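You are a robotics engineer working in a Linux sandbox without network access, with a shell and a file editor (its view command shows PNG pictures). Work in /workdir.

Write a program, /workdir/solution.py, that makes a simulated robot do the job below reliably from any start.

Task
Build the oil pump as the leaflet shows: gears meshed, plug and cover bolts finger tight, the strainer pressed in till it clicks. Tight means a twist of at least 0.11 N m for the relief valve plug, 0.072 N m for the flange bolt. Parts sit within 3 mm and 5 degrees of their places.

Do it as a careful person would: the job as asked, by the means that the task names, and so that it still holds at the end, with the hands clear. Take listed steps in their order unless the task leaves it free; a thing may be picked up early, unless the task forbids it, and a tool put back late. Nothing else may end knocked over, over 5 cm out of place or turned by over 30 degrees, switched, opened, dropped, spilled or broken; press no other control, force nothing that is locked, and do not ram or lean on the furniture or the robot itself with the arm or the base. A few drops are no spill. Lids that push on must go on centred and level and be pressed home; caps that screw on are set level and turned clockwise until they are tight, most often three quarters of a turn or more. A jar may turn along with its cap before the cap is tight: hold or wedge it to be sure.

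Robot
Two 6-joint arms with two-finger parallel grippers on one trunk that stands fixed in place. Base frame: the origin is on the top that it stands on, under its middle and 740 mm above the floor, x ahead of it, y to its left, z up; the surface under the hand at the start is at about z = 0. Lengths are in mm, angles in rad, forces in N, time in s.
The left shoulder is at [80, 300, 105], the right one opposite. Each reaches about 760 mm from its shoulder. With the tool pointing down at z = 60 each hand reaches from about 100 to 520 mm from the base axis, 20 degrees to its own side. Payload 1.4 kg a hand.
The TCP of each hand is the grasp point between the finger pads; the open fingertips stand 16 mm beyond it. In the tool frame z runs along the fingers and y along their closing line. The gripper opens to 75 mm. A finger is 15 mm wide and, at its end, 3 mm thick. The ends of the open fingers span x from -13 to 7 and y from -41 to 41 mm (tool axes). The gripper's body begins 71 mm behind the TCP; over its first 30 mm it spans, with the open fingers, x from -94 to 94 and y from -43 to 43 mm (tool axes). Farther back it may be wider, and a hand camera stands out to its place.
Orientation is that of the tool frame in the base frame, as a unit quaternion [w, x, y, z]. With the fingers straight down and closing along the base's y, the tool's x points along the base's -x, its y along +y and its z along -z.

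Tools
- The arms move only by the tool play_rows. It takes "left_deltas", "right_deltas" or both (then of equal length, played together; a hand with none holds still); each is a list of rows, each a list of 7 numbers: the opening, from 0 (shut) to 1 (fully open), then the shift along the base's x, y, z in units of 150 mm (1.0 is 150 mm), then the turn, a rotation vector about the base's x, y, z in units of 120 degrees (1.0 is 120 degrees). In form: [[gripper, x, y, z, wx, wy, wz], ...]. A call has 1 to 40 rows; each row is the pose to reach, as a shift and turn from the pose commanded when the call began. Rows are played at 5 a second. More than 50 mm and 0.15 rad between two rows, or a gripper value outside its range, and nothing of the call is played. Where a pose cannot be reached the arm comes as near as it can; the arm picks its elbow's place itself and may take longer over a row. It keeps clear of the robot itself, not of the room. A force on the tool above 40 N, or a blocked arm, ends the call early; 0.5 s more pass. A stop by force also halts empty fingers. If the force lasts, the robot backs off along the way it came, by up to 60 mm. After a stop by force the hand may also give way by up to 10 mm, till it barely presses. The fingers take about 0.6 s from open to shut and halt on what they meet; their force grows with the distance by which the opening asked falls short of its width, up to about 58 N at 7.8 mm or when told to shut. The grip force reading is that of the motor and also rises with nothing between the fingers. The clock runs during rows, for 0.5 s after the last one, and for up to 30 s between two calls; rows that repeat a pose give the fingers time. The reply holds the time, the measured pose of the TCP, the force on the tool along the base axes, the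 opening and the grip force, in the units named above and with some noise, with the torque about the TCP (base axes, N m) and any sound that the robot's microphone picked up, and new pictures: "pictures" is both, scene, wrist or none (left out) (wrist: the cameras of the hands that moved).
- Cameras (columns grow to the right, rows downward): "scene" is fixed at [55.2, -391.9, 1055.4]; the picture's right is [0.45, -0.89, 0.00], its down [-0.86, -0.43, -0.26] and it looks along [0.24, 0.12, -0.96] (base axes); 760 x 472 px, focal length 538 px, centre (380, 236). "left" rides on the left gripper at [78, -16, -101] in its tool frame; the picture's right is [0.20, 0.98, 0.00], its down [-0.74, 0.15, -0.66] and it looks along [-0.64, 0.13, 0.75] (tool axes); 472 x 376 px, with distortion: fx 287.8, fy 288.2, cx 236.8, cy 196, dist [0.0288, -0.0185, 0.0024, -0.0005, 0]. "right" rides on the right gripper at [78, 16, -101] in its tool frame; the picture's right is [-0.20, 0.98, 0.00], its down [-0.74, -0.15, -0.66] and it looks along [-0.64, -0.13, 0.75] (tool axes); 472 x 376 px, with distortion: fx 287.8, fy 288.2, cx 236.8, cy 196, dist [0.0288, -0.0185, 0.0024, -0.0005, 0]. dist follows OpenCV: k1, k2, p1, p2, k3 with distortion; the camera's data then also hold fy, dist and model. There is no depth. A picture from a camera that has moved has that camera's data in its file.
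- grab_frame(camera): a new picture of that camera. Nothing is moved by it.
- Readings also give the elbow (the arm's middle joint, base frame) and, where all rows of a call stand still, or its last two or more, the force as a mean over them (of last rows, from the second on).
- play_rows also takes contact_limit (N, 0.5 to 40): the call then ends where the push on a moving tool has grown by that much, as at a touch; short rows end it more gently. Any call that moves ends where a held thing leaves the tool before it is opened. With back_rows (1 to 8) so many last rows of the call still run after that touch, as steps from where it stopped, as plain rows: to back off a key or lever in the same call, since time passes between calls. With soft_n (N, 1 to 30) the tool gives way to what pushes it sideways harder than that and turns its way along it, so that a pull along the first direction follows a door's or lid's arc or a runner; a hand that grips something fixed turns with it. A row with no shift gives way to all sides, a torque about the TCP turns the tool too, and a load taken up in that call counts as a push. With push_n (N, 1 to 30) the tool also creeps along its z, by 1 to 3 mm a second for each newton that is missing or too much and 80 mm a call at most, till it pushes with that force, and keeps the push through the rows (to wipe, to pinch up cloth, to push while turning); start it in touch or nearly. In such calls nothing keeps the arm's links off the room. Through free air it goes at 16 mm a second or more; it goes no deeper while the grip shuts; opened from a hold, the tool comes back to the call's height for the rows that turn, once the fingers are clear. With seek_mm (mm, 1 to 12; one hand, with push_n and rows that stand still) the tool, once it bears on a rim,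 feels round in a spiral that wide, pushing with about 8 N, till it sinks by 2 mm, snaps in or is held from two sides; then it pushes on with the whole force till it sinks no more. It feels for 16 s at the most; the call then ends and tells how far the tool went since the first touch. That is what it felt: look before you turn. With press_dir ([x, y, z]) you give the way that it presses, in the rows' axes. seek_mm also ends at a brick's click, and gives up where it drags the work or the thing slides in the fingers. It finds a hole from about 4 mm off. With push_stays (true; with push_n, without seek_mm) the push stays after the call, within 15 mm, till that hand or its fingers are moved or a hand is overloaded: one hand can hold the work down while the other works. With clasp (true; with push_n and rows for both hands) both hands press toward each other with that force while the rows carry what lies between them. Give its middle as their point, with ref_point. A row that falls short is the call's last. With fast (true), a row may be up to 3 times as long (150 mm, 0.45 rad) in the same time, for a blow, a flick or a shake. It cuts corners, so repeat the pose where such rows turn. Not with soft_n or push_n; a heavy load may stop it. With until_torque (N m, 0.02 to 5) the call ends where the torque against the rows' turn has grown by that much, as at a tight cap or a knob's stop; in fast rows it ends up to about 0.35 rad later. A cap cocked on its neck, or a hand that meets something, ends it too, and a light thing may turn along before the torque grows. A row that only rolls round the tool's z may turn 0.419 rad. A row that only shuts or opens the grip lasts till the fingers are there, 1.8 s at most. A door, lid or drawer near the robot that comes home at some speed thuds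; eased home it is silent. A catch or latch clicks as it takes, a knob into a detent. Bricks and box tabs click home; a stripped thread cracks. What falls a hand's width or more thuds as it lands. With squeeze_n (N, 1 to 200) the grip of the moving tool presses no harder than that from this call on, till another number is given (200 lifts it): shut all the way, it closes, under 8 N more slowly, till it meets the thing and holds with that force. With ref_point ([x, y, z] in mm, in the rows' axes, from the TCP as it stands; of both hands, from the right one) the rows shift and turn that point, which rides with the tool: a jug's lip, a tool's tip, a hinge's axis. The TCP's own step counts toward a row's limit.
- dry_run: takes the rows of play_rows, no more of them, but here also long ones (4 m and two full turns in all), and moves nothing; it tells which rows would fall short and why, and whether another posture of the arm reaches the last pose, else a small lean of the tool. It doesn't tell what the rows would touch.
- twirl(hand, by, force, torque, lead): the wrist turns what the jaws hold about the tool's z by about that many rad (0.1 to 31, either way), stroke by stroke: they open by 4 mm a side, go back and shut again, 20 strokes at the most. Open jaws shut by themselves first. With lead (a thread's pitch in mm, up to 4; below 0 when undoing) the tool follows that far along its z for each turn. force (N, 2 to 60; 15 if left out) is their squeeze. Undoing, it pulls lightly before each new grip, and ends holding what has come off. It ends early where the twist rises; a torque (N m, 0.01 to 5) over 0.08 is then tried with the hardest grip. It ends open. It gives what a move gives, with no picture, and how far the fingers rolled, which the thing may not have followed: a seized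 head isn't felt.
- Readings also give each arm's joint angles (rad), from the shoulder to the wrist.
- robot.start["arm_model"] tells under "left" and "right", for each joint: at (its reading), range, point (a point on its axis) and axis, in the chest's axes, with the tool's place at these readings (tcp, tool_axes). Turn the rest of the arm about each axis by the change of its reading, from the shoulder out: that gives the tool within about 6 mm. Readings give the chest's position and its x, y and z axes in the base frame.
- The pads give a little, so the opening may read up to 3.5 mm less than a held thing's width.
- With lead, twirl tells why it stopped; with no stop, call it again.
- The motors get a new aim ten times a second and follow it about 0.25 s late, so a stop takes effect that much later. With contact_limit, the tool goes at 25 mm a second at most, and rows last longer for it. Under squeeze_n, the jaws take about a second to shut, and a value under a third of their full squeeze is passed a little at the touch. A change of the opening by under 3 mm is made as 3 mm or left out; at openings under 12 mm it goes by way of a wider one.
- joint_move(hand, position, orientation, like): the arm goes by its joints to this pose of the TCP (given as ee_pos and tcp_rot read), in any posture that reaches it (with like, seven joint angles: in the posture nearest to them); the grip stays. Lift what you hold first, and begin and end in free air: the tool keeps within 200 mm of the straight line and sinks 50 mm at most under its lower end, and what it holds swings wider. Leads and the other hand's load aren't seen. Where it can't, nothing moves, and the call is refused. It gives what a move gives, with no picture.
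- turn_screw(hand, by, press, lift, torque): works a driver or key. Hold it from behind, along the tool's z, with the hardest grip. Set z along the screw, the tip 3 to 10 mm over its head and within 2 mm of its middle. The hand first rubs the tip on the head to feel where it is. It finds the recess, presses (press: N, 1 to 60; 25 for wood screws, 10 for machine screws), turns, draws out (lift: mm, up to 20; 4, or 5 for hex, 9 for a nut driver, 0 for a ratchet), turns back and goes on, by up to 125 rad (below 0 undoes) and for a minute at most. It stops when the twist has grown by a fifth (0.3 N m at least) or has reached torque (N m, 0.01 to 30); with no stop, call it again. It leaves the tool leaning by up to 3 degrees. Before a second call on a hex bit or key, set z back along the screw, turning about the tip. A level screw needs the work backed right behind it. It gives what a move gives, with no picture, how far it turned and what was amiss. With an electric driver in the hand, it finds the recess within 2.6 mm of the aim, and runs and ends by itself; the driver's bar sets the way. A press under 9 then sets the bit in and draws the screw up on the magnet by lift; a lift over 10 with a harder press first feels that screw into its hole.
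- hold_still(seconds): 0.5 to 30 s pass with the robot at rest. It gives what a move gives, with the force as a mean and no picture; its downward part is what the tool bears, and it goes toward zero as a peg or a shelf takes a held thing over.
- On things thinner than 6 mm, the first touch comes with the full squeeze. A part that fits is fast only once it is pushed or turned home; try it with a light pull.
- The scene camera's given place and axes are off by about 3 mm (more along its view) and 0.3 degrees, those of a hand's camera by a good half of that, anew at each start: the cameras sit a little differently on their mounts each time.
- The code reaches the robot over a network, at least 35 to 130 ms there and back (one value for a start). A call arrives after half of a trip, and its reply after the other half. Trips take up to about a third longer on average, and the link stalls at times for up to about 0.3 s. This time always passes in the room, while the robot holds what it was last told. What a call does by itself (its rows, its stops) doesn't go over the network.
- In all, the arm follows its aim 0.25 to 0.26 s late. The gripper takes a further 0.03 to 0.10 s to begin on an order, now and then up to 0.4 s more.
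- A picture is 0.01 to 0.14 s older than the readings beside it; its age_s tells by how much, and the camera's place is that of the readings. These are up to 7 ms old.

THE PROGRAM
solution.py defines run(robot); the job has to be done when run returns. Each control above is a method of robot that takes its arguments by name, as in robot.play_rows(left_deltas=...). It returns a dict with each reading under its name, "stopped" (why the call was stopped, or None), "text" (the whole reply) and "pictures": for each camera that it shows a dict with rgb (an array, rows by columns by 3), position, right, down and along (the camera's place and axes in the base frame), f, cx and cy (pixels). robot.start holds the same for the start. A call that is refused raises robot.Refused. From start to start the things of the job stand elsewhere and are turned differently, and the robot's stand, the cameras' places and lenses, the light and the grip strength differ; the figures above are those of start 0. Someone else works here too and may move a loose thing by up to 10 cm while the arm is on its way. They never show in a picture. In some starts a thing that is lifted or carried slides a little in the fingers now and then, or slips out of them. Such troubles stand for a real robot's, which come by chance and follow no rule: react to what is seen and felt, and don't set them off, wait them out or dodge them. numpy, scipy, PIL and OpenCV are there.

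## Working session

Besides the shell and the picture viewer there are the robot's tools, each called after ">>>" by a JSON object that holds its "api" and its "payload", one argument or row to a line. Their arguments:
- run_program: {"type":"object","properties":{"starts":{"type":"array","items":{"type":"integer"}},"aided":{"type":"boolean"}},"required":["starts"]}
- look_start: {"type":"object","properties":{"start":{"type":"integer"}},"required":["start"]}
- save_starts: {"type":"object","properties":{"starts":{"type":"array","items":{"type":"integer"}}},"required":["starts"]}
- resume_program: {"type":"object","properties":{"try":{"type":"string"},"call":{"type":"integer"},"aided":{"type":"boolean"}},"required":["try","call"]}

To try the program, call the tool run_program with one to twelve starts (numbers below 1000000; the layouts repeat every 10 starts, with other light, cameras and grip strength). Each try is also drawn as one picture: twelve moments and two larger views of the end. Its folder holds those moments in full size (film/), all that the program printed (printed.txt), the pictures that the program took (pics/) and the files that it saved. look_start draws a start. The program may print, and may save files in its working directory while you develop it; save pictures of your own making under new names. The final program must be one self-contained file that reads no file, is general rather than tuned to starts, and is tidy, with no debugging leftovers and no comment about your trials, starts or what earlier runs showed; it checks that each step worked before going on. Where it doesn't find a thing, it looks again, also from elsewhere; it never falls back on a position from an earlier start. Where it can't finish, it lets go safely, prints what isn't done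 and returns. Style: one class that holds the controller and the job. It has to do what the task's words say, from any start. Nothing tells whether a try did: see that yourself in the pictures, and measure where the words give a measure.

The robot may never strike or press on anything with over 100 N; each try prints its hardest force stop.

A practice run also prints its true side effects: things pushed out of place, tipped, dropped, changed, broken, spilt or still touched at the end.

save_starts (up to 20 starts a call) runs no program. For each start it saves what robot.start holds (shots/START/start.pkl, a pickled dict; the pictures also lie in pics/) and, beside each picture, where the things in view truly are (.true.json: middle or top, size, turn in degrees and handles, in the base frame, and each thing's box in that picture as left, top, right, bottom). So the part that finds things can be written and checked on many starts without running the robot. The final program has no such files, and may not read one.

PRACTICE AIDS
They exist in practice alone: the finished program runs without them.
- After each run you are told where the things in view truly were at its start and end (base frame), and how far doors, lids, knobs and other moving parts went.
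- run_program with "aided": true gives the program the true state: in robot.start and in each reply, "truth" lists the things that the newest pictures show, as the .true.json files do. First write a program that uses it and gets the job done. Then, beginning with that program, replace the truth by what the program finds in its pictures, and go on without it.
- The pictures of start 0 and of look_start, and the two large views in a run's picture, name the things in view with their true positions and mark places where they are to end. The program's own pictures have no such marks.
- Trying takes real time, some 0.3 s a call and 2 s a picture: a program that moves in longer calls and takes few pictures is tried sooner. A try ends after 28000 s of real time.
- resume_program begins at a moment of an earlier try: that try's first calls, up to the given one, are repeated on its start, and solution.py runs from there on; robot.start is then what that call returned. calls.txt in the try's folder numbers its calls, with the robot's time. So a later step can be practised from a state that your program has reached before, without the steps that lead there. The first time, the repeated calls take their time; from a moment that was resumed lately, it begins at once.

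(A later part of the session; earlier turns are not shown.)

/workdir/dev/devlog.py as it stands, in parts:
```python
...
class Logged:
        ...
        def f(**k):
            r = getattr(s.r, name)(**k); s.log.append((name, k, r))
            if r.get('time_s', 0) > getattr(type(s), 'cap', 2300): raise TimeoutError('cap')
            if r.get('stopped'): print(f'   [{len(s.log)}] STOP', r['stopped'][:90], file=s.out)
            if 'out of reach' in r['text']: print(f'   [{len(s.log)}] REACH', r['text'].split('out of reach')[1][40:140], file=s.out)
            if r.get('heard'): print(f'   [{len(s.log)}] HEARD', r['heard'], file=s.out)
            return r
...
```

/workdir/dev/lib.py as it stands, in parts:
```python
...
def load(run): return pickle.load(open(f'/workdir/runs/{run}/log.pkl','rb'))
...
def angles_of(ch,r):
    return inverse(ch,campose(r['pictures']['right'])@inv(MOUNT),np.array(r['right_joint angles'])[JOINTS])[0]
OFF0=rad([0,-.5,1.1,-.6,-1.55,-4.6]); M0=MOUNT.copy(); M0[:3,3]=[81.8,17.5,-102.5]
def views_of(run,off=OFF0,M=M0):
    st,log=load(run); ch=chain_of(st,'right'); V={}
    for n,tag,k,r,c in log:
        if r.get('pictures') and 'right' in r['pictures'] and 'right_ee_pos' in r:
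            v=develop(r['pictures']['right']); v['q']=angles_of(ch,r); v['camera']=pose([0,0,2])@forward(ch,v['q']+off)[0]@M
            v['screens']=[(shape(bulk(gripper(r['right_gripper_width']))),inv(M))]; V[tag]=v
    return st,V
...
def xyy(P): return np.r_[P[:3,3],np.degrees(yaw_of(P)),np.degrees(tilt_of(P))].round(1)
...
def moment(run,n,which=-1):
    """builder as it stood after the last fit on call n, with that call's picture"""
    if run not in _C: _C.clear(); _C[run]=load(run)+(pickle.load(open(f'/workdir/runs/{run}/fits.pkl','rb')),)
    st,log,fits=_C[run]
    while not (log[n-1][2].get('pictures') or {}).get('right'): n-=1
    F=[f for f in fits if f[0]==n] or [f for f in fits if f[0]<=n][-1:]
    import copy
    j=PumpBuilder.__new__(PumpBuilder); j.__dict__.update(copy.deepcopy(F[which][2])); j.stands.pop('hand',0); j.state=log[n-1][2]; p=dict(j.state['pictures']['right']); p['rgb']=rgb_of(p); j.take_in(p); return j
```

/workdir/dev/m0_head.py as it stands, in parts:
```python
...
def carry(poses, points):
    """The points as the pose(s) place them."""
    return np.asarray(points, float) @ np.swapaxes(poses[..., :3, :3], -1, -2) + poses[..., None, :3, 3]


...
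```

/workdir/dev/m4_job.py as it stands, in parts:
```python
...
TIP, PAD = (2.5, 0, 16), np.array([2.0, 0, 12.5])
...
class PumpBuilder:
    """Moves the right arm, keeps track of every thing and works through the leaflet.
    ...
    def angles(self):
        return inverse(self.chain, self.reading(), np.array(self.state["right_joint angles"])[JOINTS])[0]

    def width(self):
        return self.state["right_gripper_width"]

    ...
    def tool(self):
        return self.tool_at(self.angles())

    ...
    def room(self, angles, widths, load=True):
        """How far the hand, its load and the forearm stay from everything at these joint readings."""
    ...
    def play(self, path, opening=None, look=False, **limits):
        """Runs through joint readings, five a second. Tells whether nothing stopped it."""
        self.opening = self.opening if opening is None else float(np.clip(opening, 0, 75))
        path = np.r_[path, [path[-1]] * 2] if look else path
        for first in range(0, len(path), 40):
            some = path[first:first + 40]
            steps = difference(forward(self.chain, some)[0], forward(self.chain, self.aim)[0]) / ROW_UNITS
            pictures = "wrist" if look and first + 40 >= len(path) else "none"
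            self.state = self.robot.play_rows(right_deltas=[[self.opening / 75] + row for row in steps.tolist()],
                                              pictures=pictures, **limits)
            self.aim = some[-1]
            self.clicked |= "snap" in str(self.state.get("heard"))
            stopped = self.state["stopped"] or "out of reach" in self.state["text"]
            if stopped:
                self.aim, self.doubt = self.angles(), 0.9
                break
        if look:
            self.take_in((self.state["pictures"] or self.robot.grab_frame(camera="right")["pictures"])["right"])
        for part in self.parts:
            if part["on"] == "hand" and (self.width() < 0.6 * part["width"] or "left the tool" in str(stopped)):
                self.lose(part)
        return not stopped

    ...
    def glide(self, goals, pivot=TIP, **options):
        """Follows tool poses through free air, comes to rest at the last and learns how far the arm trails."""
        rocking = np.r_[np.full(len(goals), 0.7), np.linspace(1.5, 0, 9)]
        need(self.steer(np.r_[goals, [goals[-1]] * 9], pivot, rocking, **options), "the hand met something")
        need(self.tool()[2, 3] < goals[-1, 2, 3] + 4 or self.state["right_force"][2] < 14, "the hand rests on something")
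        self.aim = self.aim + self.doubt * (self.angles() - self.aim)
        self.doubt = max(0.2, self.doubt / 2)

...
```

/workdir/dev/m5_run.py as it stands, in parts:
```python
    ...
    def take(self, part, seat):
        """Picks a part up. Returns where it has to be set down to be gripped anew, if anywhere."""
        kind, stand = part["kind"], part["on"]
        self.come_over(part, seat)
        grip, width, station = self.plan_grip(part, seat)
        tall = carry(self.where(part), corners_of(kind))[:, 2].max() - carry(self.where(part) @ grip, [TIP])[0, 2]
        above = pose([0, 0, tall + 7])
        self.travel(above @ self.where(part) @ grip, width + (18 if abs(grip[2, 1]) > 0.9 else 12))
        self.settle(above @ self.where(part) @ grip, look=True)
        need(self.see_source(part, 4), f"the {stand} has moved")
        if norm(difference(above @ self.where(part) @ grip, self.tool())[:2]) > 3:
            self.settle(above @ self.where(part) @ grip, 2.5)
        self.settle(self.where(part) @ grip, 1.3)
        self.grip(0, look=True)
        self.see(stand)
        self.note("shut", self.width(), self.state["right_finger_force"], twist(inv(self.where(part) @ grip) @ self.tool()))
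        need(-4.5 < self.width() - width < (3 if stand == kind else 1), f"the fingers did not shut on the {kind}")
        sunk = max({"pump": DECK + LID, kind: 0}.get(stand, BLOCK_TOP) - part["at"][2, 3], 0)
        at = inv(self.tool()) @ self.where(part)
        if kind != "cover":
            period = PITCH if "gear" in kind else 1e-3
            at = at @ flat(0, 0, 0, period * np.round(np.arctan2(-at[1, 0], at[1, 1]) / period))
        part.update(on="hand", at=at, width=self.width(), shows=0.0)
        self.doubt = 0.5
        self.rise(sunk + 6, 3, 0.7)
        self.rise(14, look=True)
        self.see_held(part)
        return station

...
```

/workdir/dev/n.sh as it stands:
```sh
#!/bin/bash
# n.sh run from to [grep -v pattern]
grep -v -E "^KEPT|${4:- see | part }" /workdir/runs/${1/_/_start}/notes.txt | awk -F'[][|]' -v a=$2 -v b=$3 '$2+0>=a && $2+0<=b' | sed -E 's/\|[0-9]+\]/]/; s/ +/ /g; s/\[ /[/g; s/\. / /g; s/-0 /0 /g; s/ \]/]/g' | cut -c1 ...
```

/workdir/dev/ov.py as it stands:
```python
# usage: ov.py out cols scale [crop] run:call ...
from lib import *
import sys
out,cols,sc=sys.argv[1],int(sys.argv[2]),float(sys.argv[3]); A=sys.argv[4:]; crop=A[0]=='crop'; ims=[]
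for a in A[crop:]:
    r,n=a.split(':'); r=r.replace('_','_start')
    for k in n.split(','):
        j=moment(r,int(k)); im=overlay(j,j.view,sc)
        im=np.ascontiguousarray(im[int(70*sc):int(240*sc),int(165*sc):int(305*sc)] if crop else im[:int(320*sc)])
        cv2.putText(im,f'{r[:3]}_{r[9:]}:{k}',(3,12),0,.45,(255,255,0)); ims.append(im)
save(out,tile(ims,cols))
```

View /workdir/v/a.png

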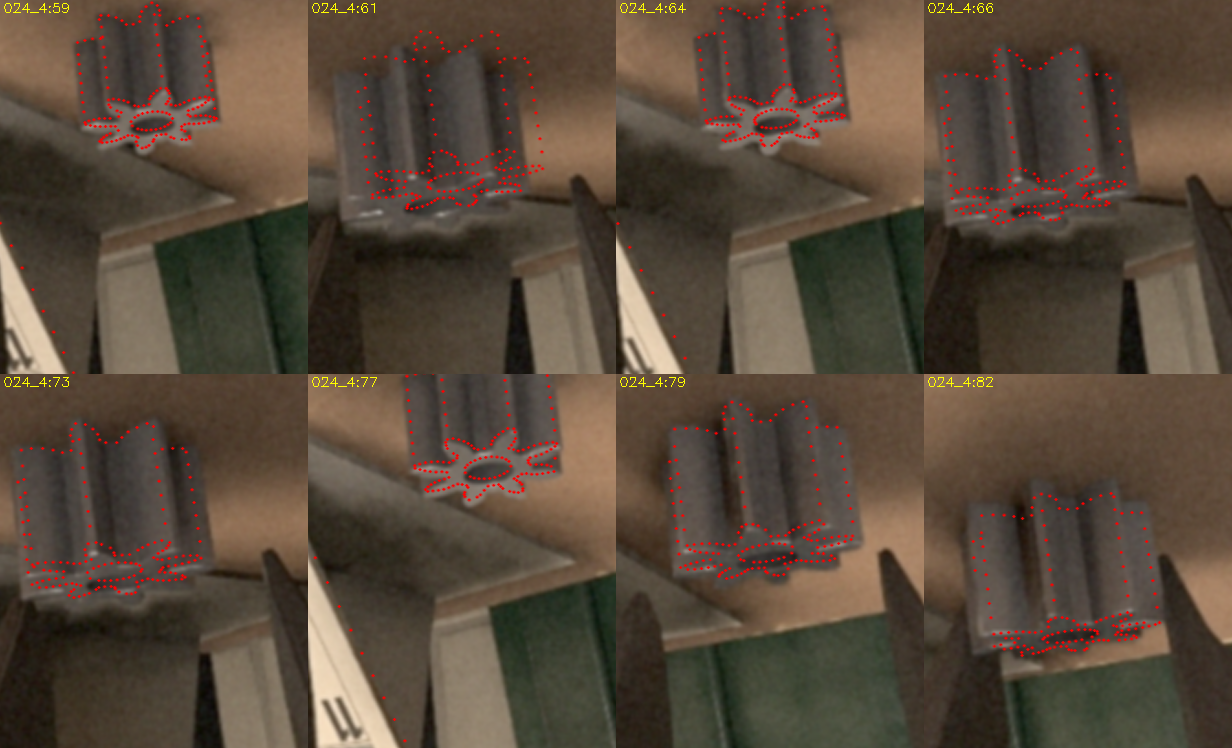

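```bash
cd /workdir/dev; cat > fl.py <<'E'
# usage: fl.py run from to : forces/poses per call
from lib import *
import sys
run=sys.argv[1].replace('_','_start'); a,b=int(sys.argv[2]),int(sys.argv[3])
st,log=load(run); fits=pickle.load(open(f'/workdir/runs/{run}/fits.pkl','rb'))
for n in range(a,b+1):
    name,k,r=log[n-1]
    if 'right_ee_pos' not in r: continue
    j=PumpBuilder.__new__(PumpBuilder); j.__dict__.update([f for f in fits if f[0]<=n][-1][2]); j.state=r; T=j.tool()
    tip=carry(T,[TIP])[0]; cam=carry(T,[(78,16,-102)])[0]
    print(n,len(k.get('right_deltas',[])),'tip',tip.round(1),'camz %.0f'%cam[2],'lean %.0f'%np.degrees(np.arcsin(T[2,0]*-1)),'F',np.round(r['right_force']),'w',r['right_gripper_width'],r['right_finger_force'],'room %.1f'%j.room(j.angles(),j.width(),False),(r['stopped'] or '')[:30])
E
python3 fl.py 024_5 186 199; python3 fl.py 024_3 105 110; ./n.sh 024_5 212 260 | grep -E "grip|TROUBLE|shut|=====|closer" 
```

```text
186 7 tip [ 326.4 -367.5   67.4] camz 186 lean -0 F [-4.  2. -1.] w 74.9 0.1 room 28.6 
187 4 tip [ 326.6 -367.9   63.6] camz 182 lean -0 F [1. 0. 1.] w 74.9 0.0 room 31.9 
188 12 tip [ 313.8 -366.4   14.9] camz 48 lean 44 F [0. 0. 3.] w 21.8 0.0 room 8.8 
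189 12 tip [ 314.5 -367.4   14.9] camz 46 lean 45 F [0. 1. 0.] w 21.8 0.1 room 6.9 
190 12 tip [ 311.7 -365.6    0.5] camz 34 lean 44 F [-12.   3.  17.] w 21.8 0.2 room -1.2 
191 10 tip [ 312.  -365.4    0.5] camz 35 lean 43 F [-14.   2.  20.] w 21.8 0.0 room -1.2 
192 10 tip [ 311.9 -366.1    0.7] camz 35 lean 43 F [-9.  2. 19.] w 21.8 0.1 room -0.9 
193 10 tip [ 311.8 -365.9    0.1] camz 34 lean 43 F [-19.   7.  22.] w 21.8 0.1 room -1.5 
194 10 tip [ 312.  -365.5   -0. ] camz 34 lean 43 F [-19.   6.  25.] w 21.8 0.1 room -1.6 
195 10 tip [ 312.1 -365.3    0.2] camz 33 lean 44 F [-18.   6.  25.] w 21.8 0.0 room -1.4 
196 3 tip [ 317.2 -369.8    3.6] camz 32 lean 45 F [ 1.  1. -3.] w 11.5 0.0 room -2.4 stopped in row 1 (right hand):
197 3 tip [ 314.  -367.7    7.5] camz 37 lean 45 F [ 3. -3.  0.] w 8.2 60.6 room -1.6 
198 5 tip [ 312.3 -367.    20.2] camz 50 lean 45 F [-0. -1. -4.] w 8.2 60.0 room 18.4 
199 29 tip [ 284.8 -429.4   23.1] camz 162 lean -36 F [-0.  1.  2.] w 8.2 60.2 room 17.7 
105 4 tip [ 254.1 -158.5   71.1] camz 191 lean -1 F [-1.  0. -2.] w 75.1 0.1 room 26.6 
106 7 tip [ 243.1 -158.2   29.4] camz 140 lean 5 F [-0. -1.  2.] w 28.1 0.1 room 6.7 
107 12 tip [ 245.7 -157.2   28.1] camz 138 lean 6 F [-2. -1. -3.] w 28.1 0.1 room 5.2 
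108 11 tip [ 249.1 -156.    27.5] camz 136 lean 6 F [4. 2. 1.] w 28.1 0.2 room 4.6 
109 12 tip [ 244.7 -159.8   20.1] camz 130 lean 6 F [ 1.  2. 25.] w 28.1 0.1 room -2.0 
110 1 tip [ 243.5 -156.6   20.8] camz 131 lean 6 F [-2.  3. 26.] w 36.7 0.0 room -1.1 
[212] grip dowel 60.00 1 0 22.17 4.53 6.00
[222] shut 8.40 59.70 [2.7 -0.3 -1.4 -0.4 1.2 -0.2] T[267, -312] z[0, 10] y-34 t91
[232] closer 1.29 [322.3 -368.9 -1.1 -5.4 0] T[321, -360] z[0, 20] y110 t0
[233] grip dowel 0.00 0 0 1.89 0.22 False
[237] shut 8.40 59.90 [-0.7 0 0.2 -0.2 -0.1 -0.4] T[321, -361] z[0, 20] y110 t0
[244] ===== dowel
[245] grip dowel 7.00 0 9 2.06 0.11 False
[249] shut 8.40 59.80 [-0.6 -0.1 0.2 0 -0.1 0] T[117, -123] z[14, 34] y-68 t0
[257] ===== cover
[258] grip cover 14.00 0 1 6.79 0.99 False
```

```bash
cd /workdir/dev; for s in 1 2 3 4 5; do echo "--- $s"; ./n.sh 024_$s 0 999 | grep -E "TROUBLE|=====|DROPPED|STOP" | sed -E 's/ T\[.*//; s/ TROUBLE the/ !/; s/ DROPPED.*/ DROP/; s/=====/=/' | cut -c1-50 | tr '\n' ';'; echo; done
```

```text
--- 1
[16] = spindle;[24] DROP;[24] ! spindle is lost;[87] = drive gear;[103] = idler gear;[120] = plunger;[128] DROP;[128] ! plunger is lost;[163] = spring;[178] = plug;[202] = dowel;[210] DROP;[210] ! dowel is lost;[263] = dowel;[277] = cover;[292] = bolt;[300] DROP;[300] ! bolt is lost;[336] ! bolt is not home;[360] = bolt;[388] ! bolt does not go in;[408] ! bolt does not go in;[429] ! bolt does not go in;[494] = bolt;[517] = bolt;[539] = strainer;[551] DROP;[551] ! strainer is lost;[592] ! strainer is not to be found;[619] ! strainer is not to be found;[642] ! strainer is not to be found; s.kind = step[0]; k = sum(p['on'] == 'pump' for p;
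--- 2
[16] = spindle;[31] = drive gear;[39] DROP;[39] ! drive gear is lost;[64] ! drive gear is not to be found;[155] = idler gear;[171] = plunger;[186] = spring;[194] DROP;[194] ! spring is lost;[215] = plug;[225] DROP;[225] ! plug is lost;[252] = dowel;[266] = dowel;[279] = cover;[294] = bolt;[315] = bolt;[323] DROP;[323] ! bolt is lost;[339] ! fingers did not shut on the bolt;[342] ! bolt is lost;[399] ! bolt is lost;[422] ! bolt is not to be found;[443] ! bolt is not to be found;[466] ! bolt is not to be found;[466] TROUBLE GAVE UP the bolt is not to be found;[468] = bolt;[500] = bolt;[501] ! bolt is lost;[528] = strainer;
--- 3
[16] = spindle;[29] = drive gear;[44] = idler gear;[53] DROP;[53] ! idler gear is lost;[92] = plunger;[100] DROP;[100] ! plunger is lost;[109] ! hand rests on something;[116] ! hand rests on something;[122] ! hand rests on something;[128] ! hand rests on something;[134] ! hand rests on something;[140] ! hand rests on something;[140] TROUBLE GAVE UP the hand rests on something;[142] = spring;[156] = plug;[177] = dowel;[189] = dowel;[197] DROP;[197] ! dowel is lost;[215] = cover;[224] DROP;[224] ! cover is lost;[229] ! cover is lost;[238] ! cover is lost;[252] ! cover is lost;[264] ! cover is lost;[286] ! cover is not to be found;[306] ! cover is lost;[306] TROUBLE GAVE UP the cover is lost;[308] = bolt;[317] ! pump is not to be seen;[319] ! pump is not to be seen;[321] ! pump is not to be seen;[377] ! pump is not to be seen;[379] ! pump is not to be seen;[381] ! pump is not to be seen;[434] ! pump is not to be seen;[434] TROUBLE GAVE UP the pump is not to be seen;[440] = bolt;[451] ! pump is not to be seen;[453] ! pump is not to be seen;[455] ! pump is not to be seen;[458] ! hand rests on something;[460] ! pump is not to be seen;[462] ! pump is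 not to be seen; [471] STOP stopped in row 7 (right hand): the for;[516] ! pump is not to be seen;[516] TROUBLE GAVE UP the pump is not to be seen;[522] = bolt;[530] DROP;[530] ! bolt is lost;[543] ! fingers did not shut on the bolt;[552] ! fingers did not shut on the bolt;[557] ! bolt has moved;[571] ! fingers did not shut on the bolt;[583] ! hand rests on something;[595] ! hand rests on something;[595] TROUBLE GAVE UP the hand rests on something;[597] = bolt;[601] ! bolt is lost;[610] ! hand rests on something;[615] ! bolt has moved;[620] ! bolt has moved;[638] ! fingers did not shut on the bolt;[641] ! bolt is lost;[646] ! bolt is lost;[646] TROUBLE GAVE UP the bolt is lost;[648] = strainer;[664] ! pump is not to be seen;[666] ! pump is not to be seen;[668] ! pump is not to be seen; s.kind = step[0]; k = sum(p['on'] == 'pump' for p;
--- 4
[16] = spindle;[24] DROP;[24] ! spindle is lost;[44] = drive gear;[58] = idler gear;[61] ! idler gear has moved;[74] ! fingers did not shut on the idler gear;[108] ! idler gear does not go in;[131] = plunger;[146] = spring;[154] DROP;[154] ! spring is lost;[216] = plug;[225] DROP;[225] ! plug is lost;[253] = dowel;[266] = dowel;[279] = cover;[293] = bolt;[316] = bolt;[337] = bolt;[357] = bolt;[358] ! bolt is lost;[362] ! bolt is lost;[366] ! bolt is lost;[370] ! bolt is lost;[374] ! bolt is lost;[378] ! bolt is lost;[382] ! bolt is lost;[382] TROUBLE GAVE UP the bolt is lost;[384] = strainer;[393] DROP;[393] ! strainer is lost;[443] ! strainer is not to be found;[469] ! strainer is not to be found;[494] ! strainer is not to be found;[522] ! strainer is not to be found; s.kind = step[0]; k = sum(p['on'] == 'pump' for p;
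--- 5
[16] = spindle;[31] = drive gear;[39] DROP;[39] ! drive gear is lost;[77] = idler gear;[87] DROP;[87] ! idler gear is lost;[106] = plunger;[120] = spring;[135] = plug;[155] = dowel;[163] DROP;[163] ! dowel is lost; [196] STOP stopped in row 1 (right hand): the for; [205] STOP stopped in row 7 (right hand): the hel;[205] ! dowel is lost;[244] = dowel;[257] = cover;[265] DROP;[265] ! cover is lost;[286] = bolt;[294] DROP;[294] ! bolt is lost;[315] ! bolt is not to be found;[336] ! bolt is not to be found;[357] ! bolt is not to be found;[377] ! bolt is not to be found;[398] ! bolt is not to be found;[419] ! bolt is not to be found;[419] TROUBLE GAVE UP the bolt is not to be found;[421] = bolt;[444] = bolt;[470] ! bolt does not go in;[508] = bolt;[517] ! pump is not to be seen;[520] ! pump is not to be seen;[523] ! pump is not to be seen;[559] ! fingers did not shut on the bolt;[568] ! fingers did not shut on the bolt;[576] ! fingers did not shut on the bolt;[655] TROUBLE no grip on the bolt suits its seat;[655] TROUBLE GAVE UP no grip on the bolt suits it;[657] = strainer;
```

```bash
cd /workdir/dev; ./n.sh 024_1 300 392 | cut -c1-130 | grep -v "^\[3[7-8][0-9]\] \(hover\|sunk\)" | head -70
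```

```text
[300] DROPPED [457.5 -276 73.6]
[300] TROUBLE the bolt is lost
[303] spied 0 1.20 [440 -341.1 -2 -149.2 74] T[447, -340] z[-8, 22] y-46 t73
[304] closer 1.17 [440.3 -340.4 -2 -149.1 74] T[447, -340] z[-8, 22] y-46 t73
[305] grip bolt -80.00 0 10 29.37 1.44 74.00
[313] shut 15.40 56.50 [1.1 0.4 -0.5 -0.1 -0.1 0.6] T[446, -339] z[-8, 22] y-46 t73
[315] SLID? 0.46 0.54
[316] SLID? 0.49 0.49
[321] spied 0 0.99 [290.9 -433.8 -1.9 -118.7 74] T[300, -434] z[-8, 22] y-18 t73
[322] closer 0.95 [291 -433.8 -2.4 -119.1 74] T[300, -434] z[-8, 22] y-18 t73
[323] grip bolt 40.00 0 22 12.59 2.32 False
[328] shut 13.40 56.30 [0 0.2 -0.4 -0.1 0.2 -0.1] T[301, -435] z[-7, 23] y-17 t73
[332] hover [-0.9 1.5 4.2 -0.1 0.3 0.1] T[408, -160] z[85, 112] y147 t2
[333] hover [0.5 -0.8 3.6 -0.1 0.3 0.6] T[410, -161] z[84, 111] y147 t2
[334] sunk 10.50 [3 -0.2 -7.7 -0.4 -0.9 0.1] [-4.7, -2.4, -0.1] T[411, -160] z[69, 100] y159 t15
[336] seated 0.35 [0 0 0 0 0 0.] T[411, -161] z[69, 100] y158 t17
[336] seated 0.56 [0.1 0.1 3.5 0 0 -32.6] T[411, -161] z[69, 100] y158 t17
[336] TROUBLE the bolt is not home
[339] grip bolt 7.00 0 1 2.86 0.86 False
[343] shut 11.90 55.80 [-0.2 0.3 -1 -0.1 -0.1 0] T[411, -161] z[71, 102] y134 t16
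[345] SLID? 0.35 0.63
[347] hover [1 -0.4 3.5 -0.3 0.2 0.1] T[412, -162] z[82, 109] y18 t2
[348] sunk 10.50 [-1.1 1.4 -8.6 -0.3 0 0.6] [6.4, -0.6, 6.8] T[412, -161] z[71, 97] y17 t0
[350] seated 0.98 [-0.6 1.6 -1.2 0 0.1 2.8] T[412, -161] z[72, 97] y17 t0
[358] stroke 0 69.85 11.70 [-1.8 -0.3 -1 0.1 0.1 -1.5] [0.05] [5.2, 0.8, 4.0] T[412, -161] z[72, 97] y18 t0
[360] ===== bolt
[361] grip bolt 7.00 0 1 3.62 1.28 False
[366] shut 11.70 56.40 [-0.4 -0.5 -0.1 0.1 -0.1 -0.2] T[502, -411] z[12, 38] y-25 t0
[388] TROUBLE the bolt does not go in
[391] hover [0.1 0.5 3.5 -0.1 -0.1 0.2] T[313, -146] z[85, 111] y4 t0
[392] sunk 10.50 [0.1 -0.3 -1.7 0 -1 -0.1] [-1.8, -0.8, 17.0] T[313, -147] z[80, 106] y4 t1
```

```bash
cd /workdir/dev; ./n.sh 024_1 355 372 "XXX" | cut -c1-130 | head -50
```

```text
[355] see pump 0.71 [1.7 -2.7 0.1 0.2 -0.1 0]
[355] part bolt 0.84 [0.1 -0.1 -0.9 0 0 -1.7] 87
[358] stroke 0 69.85 11.70 [-1.8 -0.3 -1 0.1 0.1 -1.5] [0.05] [5.2, 0.8, 4.0] T[412, -161] z[72, 97] y18 t0
[360] ===== bolt
[361] see bolt block 0.69 [1.8 -0.8 -1.5 -0.6 -0.1 0.1]
[361] part bolt 0.87 [0.2 0 0.1 0 0 -12.5] 88
[361] grip bolt 7.00 0 1 3.62 1.28 False
[363] see bolt block 0.76 [0.3 1.4 0.7 -0.7 -0.1 0]
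[363] part bolt 0.97 [0.1 0 0 0 0 -2.5] 85
[366] see bolt block 0.72 [-0.5 0.1 0.4 0 0.1 0]
[366] shut 11.70 56.40 [-0.4 -0.5 -0.1 0.1 -0.1 -0.2] T[502, -411] z[12, 38] y-25 t0
[368] part bolt 0.70 [0.1 -0.5 -0.1 0 -0.6 -0.5] 66
[369] see pump 0.70 [0.2 1 0 0.4 -0.4 0]
[369] part bolt 0.65 [0 -0.1 -0.1 -0.1 -0.4 -0.6] 67
[370] see pump 0.67 [-0.5 0.2 -0.6 0.5 -0.3 -0.1]
[370] part bolt 0.75 [0 -0.1 -0.1 0 0.1 -0.8] 68
[370] hover [0.3 0.6 4.5 -0.1 0 -0.6] T[314, -146] z[85, 111] y2 t1
[371] see pump 0.70 [-0.3 -1 -1.5 0.1 0.2 -0.1]
[371] sunk 10.50 [-2 -0.1 -1.3 -0.2 -0.3 -0.5] [-1.8, -0.4, 22.8] T[312, -148] z[80, 106] y2 t0
[372] see pump 0.66 [-0.1 0.8 1.8 0.4 -0.2 0.2]
[372] part bolt 0.73 [0.1 0 -0.1 -0.1 0 -1] 68
[372] hover [0.7 -1.4 2.2 0.1 -0.1 -1.2] T[315, -147] z[83, 109] y3 t1
```

```bash
cd /workdir/dev; cat > tr.py <<'E'
# usage: tr.py run name from to : truth of a thing whenever it changes
from lib import *
import sys
st,log=load(sys.argv[1].replace('_','_start')); last={}
for n in range(int(sys.argv[3]),min(int(sys.argv[4]),len(log))+1):
    for t in log[n-1][2].get('truth',[]) if log[n-1][2].get('pictures') else []:
        if sys.argv[2] in t['name']:
            s=f"{t['name'][:14]} {np.round(t['centre'][:2],1)} z{np.round(t['foot_top_z'],1)} y{t['yaw']:.1f} t{t['tilt']}"
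            if s not in last: print(n,s); last[s]=1
E
python3 tr.py 024_1 cover 285 500; python3 ov.py a.png 3 1.4 024_1:351,355,369,370,371,391
```

```text
285 pump cover [ 552. -172.] z[14. 41.] y-39.0 t1
286 pump cover [ 361. -153.] z[ 90. 119.] y-44.0 t2
287 pump cover [ 362. -153.] z[ 80. 108.] y-45.0 t1
288 pump cover [ 363. -152.] z[ 82. 110.] y-45.0 t1
289 pump cover [ 364. -152.] z[ 84. 111.] y-45.0 t0
290 pump cover [ 365. -152.] z[73. 99.] y-45.0 t0
292 pump cover [ 365. -151.] z[72. 98.] y-45.0 t0
334 pump cover [ 365. -152.] z[72. 98.] y-44.0 t0
348 pump cover [ 364. -152.] z[72. 98.] y-45.0 t0
```

View /workdir/v/a.png

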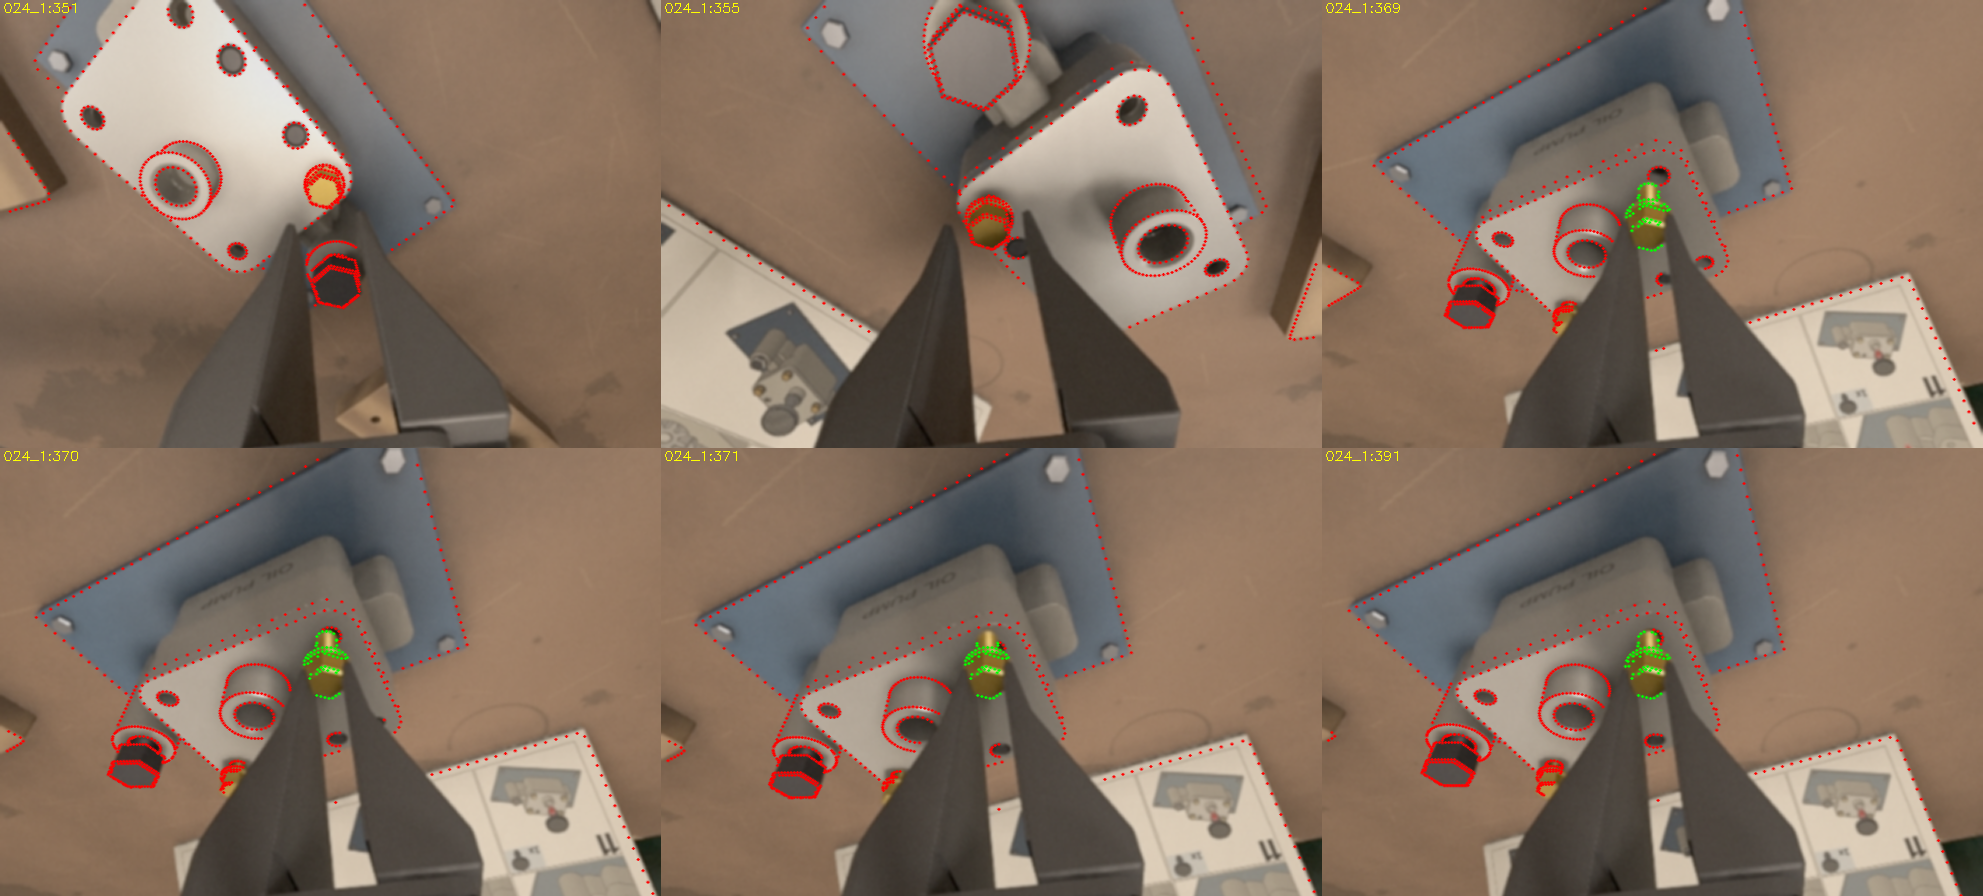

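```bash
cd /workdir/dev; ./n.sh 024_2 323 404 | grep -E "grip|TROUBLE|shut|=====|closer|DROP|MOVED|seated|sunk|spied [0-1] " | cut -c1-120; echo; ./n.sh 024_5 294 300 | cut -c1-120;  ./n.sh 024_5 444 660 | grep -E "grip|TROUBLE|shut|=====|closer|DROP|MOVED|seated" | cut -c1-120
```

```text
[323] DROPPED [420.1 -331.6 87.7]
[323] TROUBLE the bolt is lost
[326] spied 0 0.89 [432.5 -392.3 20.4 -28.9 74] T[439, -390] z[22, 48] y-6 t0
[327] closer 0.79 [433.1 -394.3 20.9 -6.1 104] T[439, -390] z[22, 48] y-6 t0
[328] spied 1 0.00 False T[439, -390] z[22, 48] y-6 t0
[333] closer 0.77 [433.7 -392.6 20.1 0.6 104] T[439, -390] z[22, 48] y-6 t0
[334] grip bolt 120.00 0 22 40.57 0.54 74.00
[339] shut 0.00 39.60 [-0.8 -0.1 -0.1 -0.2 -0.4 -0.5] T[388, -385] z[22, 48] y169 t180
[339] TROUBLE the fingers did not shut on the bolt
[342] MOVED bolt
[342] TROUBLE the bolt is lost
[345] spied 0 1.03 [377.4 -385.6 20.4 14.7 180] T[388, -385] z[22, 48] y169 t180
[346] closer 1.12 [375.5 -386.7 20.6 33.6 180] T[388, -385] z[22, 48] y169 t180
[347] grip bolt 150.00 0 9 46.78 3.89 110.00
[357] shut 15.30 54.00 [2.4 0.2 -1.7 -0.3 1 -0.3] T[390, -386] z[22, 48] y169 t179
[366] spied 0 1.04 [287.7 -436.8 -2.3 -37.8 74] T[300, -435] z[-6, 20] y-125 t73
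[367] closer 1.03 [286.9 -437.2 -1.7 -37.4 74] T[300, -435] z[-6, 20] y-125 t73
[368] grip bolt 70.00 0 22 28.25 0.27 74.00
[373] shut 11.70 53.90 [-0.3 -0.1 -0.4 0 -0.3 -0.6] T[300, -434] z[-4, 19] y-130 t75
[382] spied 0 1.05 [248.8 -2.6 -2.1 143 74] T[260, -4] z[-7, 21] y58 t73
[383] closer 1.03 [246 -3.1 -1.6 142.7 74] T[260, -4] z[-7, 21] y58 t73
[384] grip bolt 35.00 0 22 12.34 3.36 False
[392] shut 11.70 54.10 [-0.2 0.5 -2.1 0 0.4 -0.1] T[262, -4] z[-4, 20] y53 t73
[397] sunk 10.50 [5.9 -1.2 -8.9 0 -1 -0.8] [2.4, 1.8, 0.3] T[315, -145] z[74, 101] y-60 t2
[399] seated 0.13 [0 0 0 0 0 0.] T[325, -132] z[75, 104] y-43 t104
[399] seated 0.20 [0 0 0 0 0 0.] T[325, -132] z[75, 104] y-43 t104
[399] TROUBLE the bolt is lost
[402] seated 0.09 [0 0 0 0 0 0.] T[325, -132] z[75, 104] y-43 t104
[402] seated 0.12 [0 0 0 0 0 0.] T[325, -132] z[75, 104] y-43 t104
[403] spied 0 0.00 False T[325, -132] z[75, 104] y-43 t104
[404] spied 1 0.34 [210.4 -169.6 19.3 40.4 180] T[325, -132] z[75, 104] y-43 t104

[294] DROPPED [443.6 -397.6 81.9]
[294] TROUBLE the bolt is lost
[297] spied 0 0.00 False T[434, -438] z[22, 48] y-40 t0
[298] spied 1 0.00 False T[458, -467] z[12, 38] y-24 t0
[299] spied 2 0.00 False T[434, -438] z[22, 48] y-40 t0
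[300] spied 3 0.63 [220.7 -184.3 -1.4 67.9 104] T[434, -438] z[22, 48] y-40 t0
[444] ===== bolt
[445] grip bolt 14.00 0 0 6.78 3.05 False
[449] shut 11.80 59.80 [-1.3 0.7 -3.1 0.1 -0.3 0.3] T[489, -493] z[14, 40] y-7 t1
[470] TROUBLE the bolt does not go in
[499] seated 1.05 [1 -0.5 -0.2 0 0.1 -1.3] T[373, -200] z[72, 97] y45 t0
[508] ===== bolt
[509] grip bolt 25.00 0 0 7.31 0.18 False
[513] shut 11.80 59.90 [-1.2 0 -0.3 0 -0.1 -0.2] T[521, -519] z[13, 39] y8 t0
[517] TROUBLE the pump is not to be seen
[520] TROUBLE the pump is not to be seen
[523] TROUBLE the pump is not to be seen
[531] closer 1.01 [293.1 -434 -1.1 57.9 180] T[290, -425] z[0, 26] y-2 t0
[532] grip bolt 150.00 0 10 62.80 1.66 110.00
[543] shut 15.40 60.10 [3.6 2.5 -2.7 0.7 1.1 0] T[286, -426] z[0, 27] y-2 t2
[553] closer 0.83 [436.6 -452.5 21.2 -15.6 104] T[435, -440] z[22, 48] y-39 t0
[554] grip bolt 110.00 0 22 29.40 0.53 74.00
[559] shut 0.00 46.50 [2.2 2.5 0.5 -0.1 -0.6 -0.8] T[435, -440] z[22, 48] y-39 t0
[559] TROUBLE the fingers did not shut on the bolt
[562] grip bolt 110.00 0 22 29.05 0.18 74.00
[568] shut 0.00 45.30 [-0.7 -0.5 0.5 -0.1 -0.1 -1] T[435, -440] z[22, 48] y-39 t0
[568] TROUBLE the fingers did not shut on the bolt
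[571] grip bolt 110.00 0 22 29.52 0.65 74.00
[576] shut 0.00 43.30 [-1.1 0 -0.4 0.1 -0.2 0.2] T[422, -446] z[12, 44] y-54 t62
[576] TROUBLE the fingers did not shut on the bolt
[579] grip bolt 110.00 0 22 29.27 0.40 74.00
[584] shut 13.90 60.40 [1.2 1.5 -0.2 0 -0.2 -0.4] T[420, -447] z[13, 45] y-60 t60
[593] closer 1.15 [322.8 -368.3 -2 173.1 74] T[322, -360] z[-6, 20] y15 t73
[594] grip bolt -90.00 0 10 27.87 0.22 74.00
[598] shut 15.60 60.20 [1 0.1 -0.2 -0.1 -0.3 -0.4] T[323, -360] z[-6, 21] y26 t73
[612] closer 1.17 [287.5 -452.9 -1.9 -114.1 104] T[288, -444] z[-2, 21] y-112 t103
[613] grip bolt 70.00 0 22 47.43 2.60 74.00
[622] shut 15.10 60.00 [4.4 -0.2 -1.4 -0.3 1.2 0.9] T[288, -443] z[-2, 22] y-92 t102
[634] closer 1.01 [324.3 -368 -2 -98.5 74] T[323, -359] z[-7, 22] y28 t73
[635] grip bolt 50.00 0 22 29.61 2.51 74.00
[640] shut 11.80 60.00 [-0.9 0 -0.2 0.1 -0.1 -0.5] T[324, -359] z[-8, 22] y19 t73
[655] closer 1.18 [259.9 -437.3 -2 112.7 74] T[260, -429] z[-6, 20] y-44 t73
[655] TROUBLE no grip on the bolt suits its seat
[655] TROUBLE GAVE UP no grip on the bolt suits its seat T[260, -429] z[-6, 20] y-44 t73
[657] ===== strainer
[658] grip strainer 25.00 0 1 6.93 0.45 False
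```

```bash
cd /workdir/dev; ./n.sh 024_2 392 399 XXX | cut -c1-120; python3 fl.py 024_2 394 399; python3 ov.py a.png 4 2.0 crop 024_2:392,394,395,396,397,399,402 024_5:517
```

```text
[392] see bolt 0.87 [1.5 0.1 0.1 0.1 0.1 0.1]
[392] shut 11.70 54.10 [-0.2 0.5 -2.1 0 0.4 -0.1] T[262, -4] z[-4, 20] y53 t73
[394] part bolt 0.70 [-0.2 0.1 0 -0.1 -0.8 0.6] 83
[395] see pump 0.74 [-0.1 3 -0.9 0.6 0.1 -0.2]
[395] part bolt 0.70 [-0.1 0 0 -0.1 -0.6 -0.7] 83
[396] see pump 0.72 [0.1 -0.9 0.2 0.6 0.1 -0.1]
[396] part bolt 0.69 [-0.1 0 0 0 -0.5 -0.2] 87
[396] hover [-1 -0.2 1.1 0.2 -0.1 -0.3] T[310, -147] z[84, 111] y-61 t2
[397] see pump 0.68 [-1.4 0.6 -0.2 0.2 -0.2 0.4]
[397] sunk 10.50 [5.9 -1.2 -8.9 0 -1 -0.8] [2.4, 1.8, 0.3] T[315, -145] z[74, 101] y-60 t2
[399] see pump 0.76 [1.1 -0.2 0.1 0.7 -0.3 -0.2]
[399] part bolt 0.13 [-0.1 -0.1 -0.8 0 0 -8.8] 87
[399] seated 0.13 [0 0 0 0 0 0.] T[325, -132] z[75, 104] y-43 t104
[399] part bolt 0.20 [0.1 -0.1 22.8 0 0 -34.6] 100
[399] seated 0.20 [0 0 0 0 0 0.] T[325, -132] z[75, 104] y-43 t104
[399] TROUBLE the bolt is lost
394 5 tip [238.9   0.7  22. ] camz 161 lean -38 F [ 1.  5. -2.] w 11.7 53.6 room 14.5 
395 31 tip [ 302.8 -146.9  116.8] camz 174 lean 33 F [3. 2. 3.] w 11.7 54.5 room 22.0 
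396 14 tip [ 302.8 -144.5  105.7] camz 164 lean 33 F [2. 2. 1.] w 11.7 54.4 room 19.5 
397 18 tip [ 307.1 -142.    95.5] camz 151 lean 34 F [2. 2. 0.] w 11.7 54.1 room 14.6 
398 1 tip [ 304.9 -142.8   94.3] camz 151 lean 34 F [-1. -2. -2.] w 21.8 0.0 room 11.8 
399 7 tip [ 305.7 -143.5  123.8] camz 181 lean 33 F [-0. -0. -3.] w 21.8 0.1 room 24.5 
```

View /workdir/v/a.png

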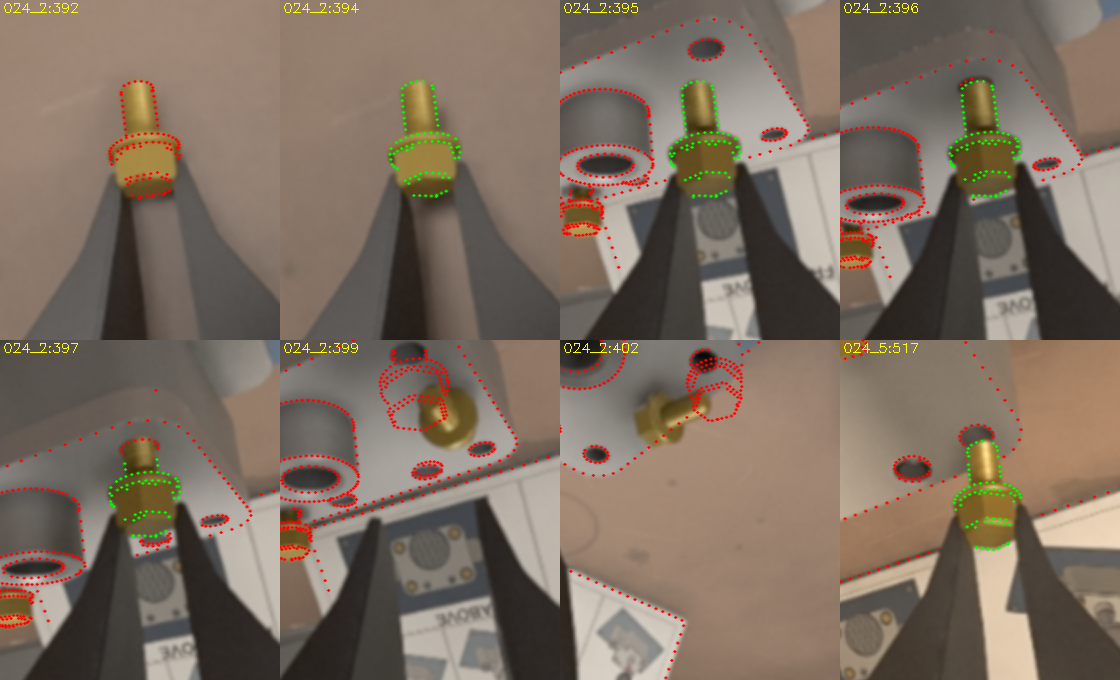

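```bash
cd /workdir/dev; cat > t13.py <<'E'
from lib import *
for s in range(1,9):
    fits=pickle.load(open(f'/workdir/runs/024_start{s}/fits.pkl','rb')); last=None; out=[]
    for n,w,snap in fits:
        c=[p for p in snap['parts'] if p['kind']=='cover'][0]
        if c['on']=='pump':
            v=xyy(c['at'])[:4]
            if last is None or abs(v-last).max()>0.15: out.append(f'{n}:{v}'); last=v
    print(s,' '.join(out).replace('  ',' '))
E
python3 t13.py; ./n.sh 024_5 514 524 XXX | cut -c1-100; python3 ov.py a.png 3 1.3 024_5:516,517,520
```

```text
1 292:[-0. -0. 72. -0.] 292:[ 0.6 1.4 71.5 0.2] 350:[-0.  2.2 71.5 -1.5] 485:[-0.5 1.7 71.4 -0.2] 509:[-0.2 0.9 71.5 -1. ] 531:[-0.2 0.5 71.5 -0.6]
2 294:[ 0. -0. 72. -0.] 294:[ 2.1 1.8 70.6 -0.9] 307:[ 1.3 1.6 70.3 -0.3] 491:[ 0.6 0.5 70.5 1. ] 518:[ 0.3 0.3 71.1 0.2]
3 309:[ 0. 0. 72. 0.]
4 293:[-0. -0. 72. -0.] 293:[ 1.1 0.2 71.4 -0.1] 306:[ 0.4 0.1 71.6 -0. ] 328:[ 0.4 0. 71.4 0.3] 349:[ 0.4 0.3 71.3 0.6]
5 286:[-0. -0. 72. -0.] 286:[ 1.3 1.2 71.1 -0.1] 436:[ 1.1 1.1 70.8 0.6] 499:[ 1.  1.1 70.5 0.4]
6 192:[-0. -0. 72. 0.] 192:[ 1.5 3. 69.9 -0.9] 212:[ 0.4 0.3 70.4 -0.2] 289:[ 0.3 0.4 70.5 -0.7] 362:[ 0.2 0.2 70.2 -0.5] 435:[ 0.2 0.3 70. -0.3]
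7 194:[-0. -0. 72. 0.] 194:[ 2.  2. 70. -0.6] 209:[ 0.7 -0.2 71.  0.3] 282:[ 0.7 -0. 70.8 0.2] 357:[ 0.5 -0.1 71.1 0.3] 428:[ 0.6 0.1 70.7 0.3]
8 257:[-0. 0. 72. -0.] 257:[ 1.7 2.8 70. -0.9] 270:[ 0.6 0.4 70.4 0.6] 348:[ 0.6 0.5 70.4 0.3] 419:[ 0.6 0.6 70.3 0.5] 504:[ 0.4 1.1 70.7 -0.2]
[515] part bolt 0.83 [1.6 0 0.3 -0.1 -1 0.6] 78
[516] see pump 0.54 [1.5 3.1 -1.3 0.2 -1.2 -0.6]
[516] see pump 0.54 [1.5 3.1 -1.3 0.2 -1.2 -0.6]
[516] part bolt 0.84 [0.1 -0.2 0.1 0.1 -0.4 0.5] 78
[517] see pump 0.48 [0.4 0.4 -0.1 0.4 -1.4 -0.1]
[517] see pump 0.49 [0.4 0.5 -0.1 0.5 -1.4 0]
[517] TROUBLE the pump is not to be seen
[519] see pump 0.52 [0.3 -0.1 0.2 0.2 -1.3 0]
[519] see pump 0.53 [0.3 -0.1 0.2 0.3 -1.3 0]
[519] part bolt 0.83 [0 -0.1 0.1 0.3 -0.3 0.5] 80
[520] see pump 0.49 [0.6 -0.7 -0.1 0.4 -1.3 -0.1]
[520] see pump 0.49 [0.7 -0.6 -0.1 0.5 -1.3 -0.1]
[520] TROUBLE the pump is not to be seen
[522] see pump 0.53 [0.3 0.2 -0.1 0.3 -1.3 0.2]
[522] see pump 0.53 [0.3 0.2 -0.1 0.4 -1.3 0.2]
[522] part bolt 0.81 [-0.1 0 0 0.2 -0.2 0.4] 83
[523] see pump 0.48 [0.2 -1.1 -0.4 0.5 -1.3 -0.3]
[523] see pump 0.47 [0.2 -1.1 -0.4 0.4 -1.3 -0.3]
[523] TROUBLE the pump is not to be seen
```

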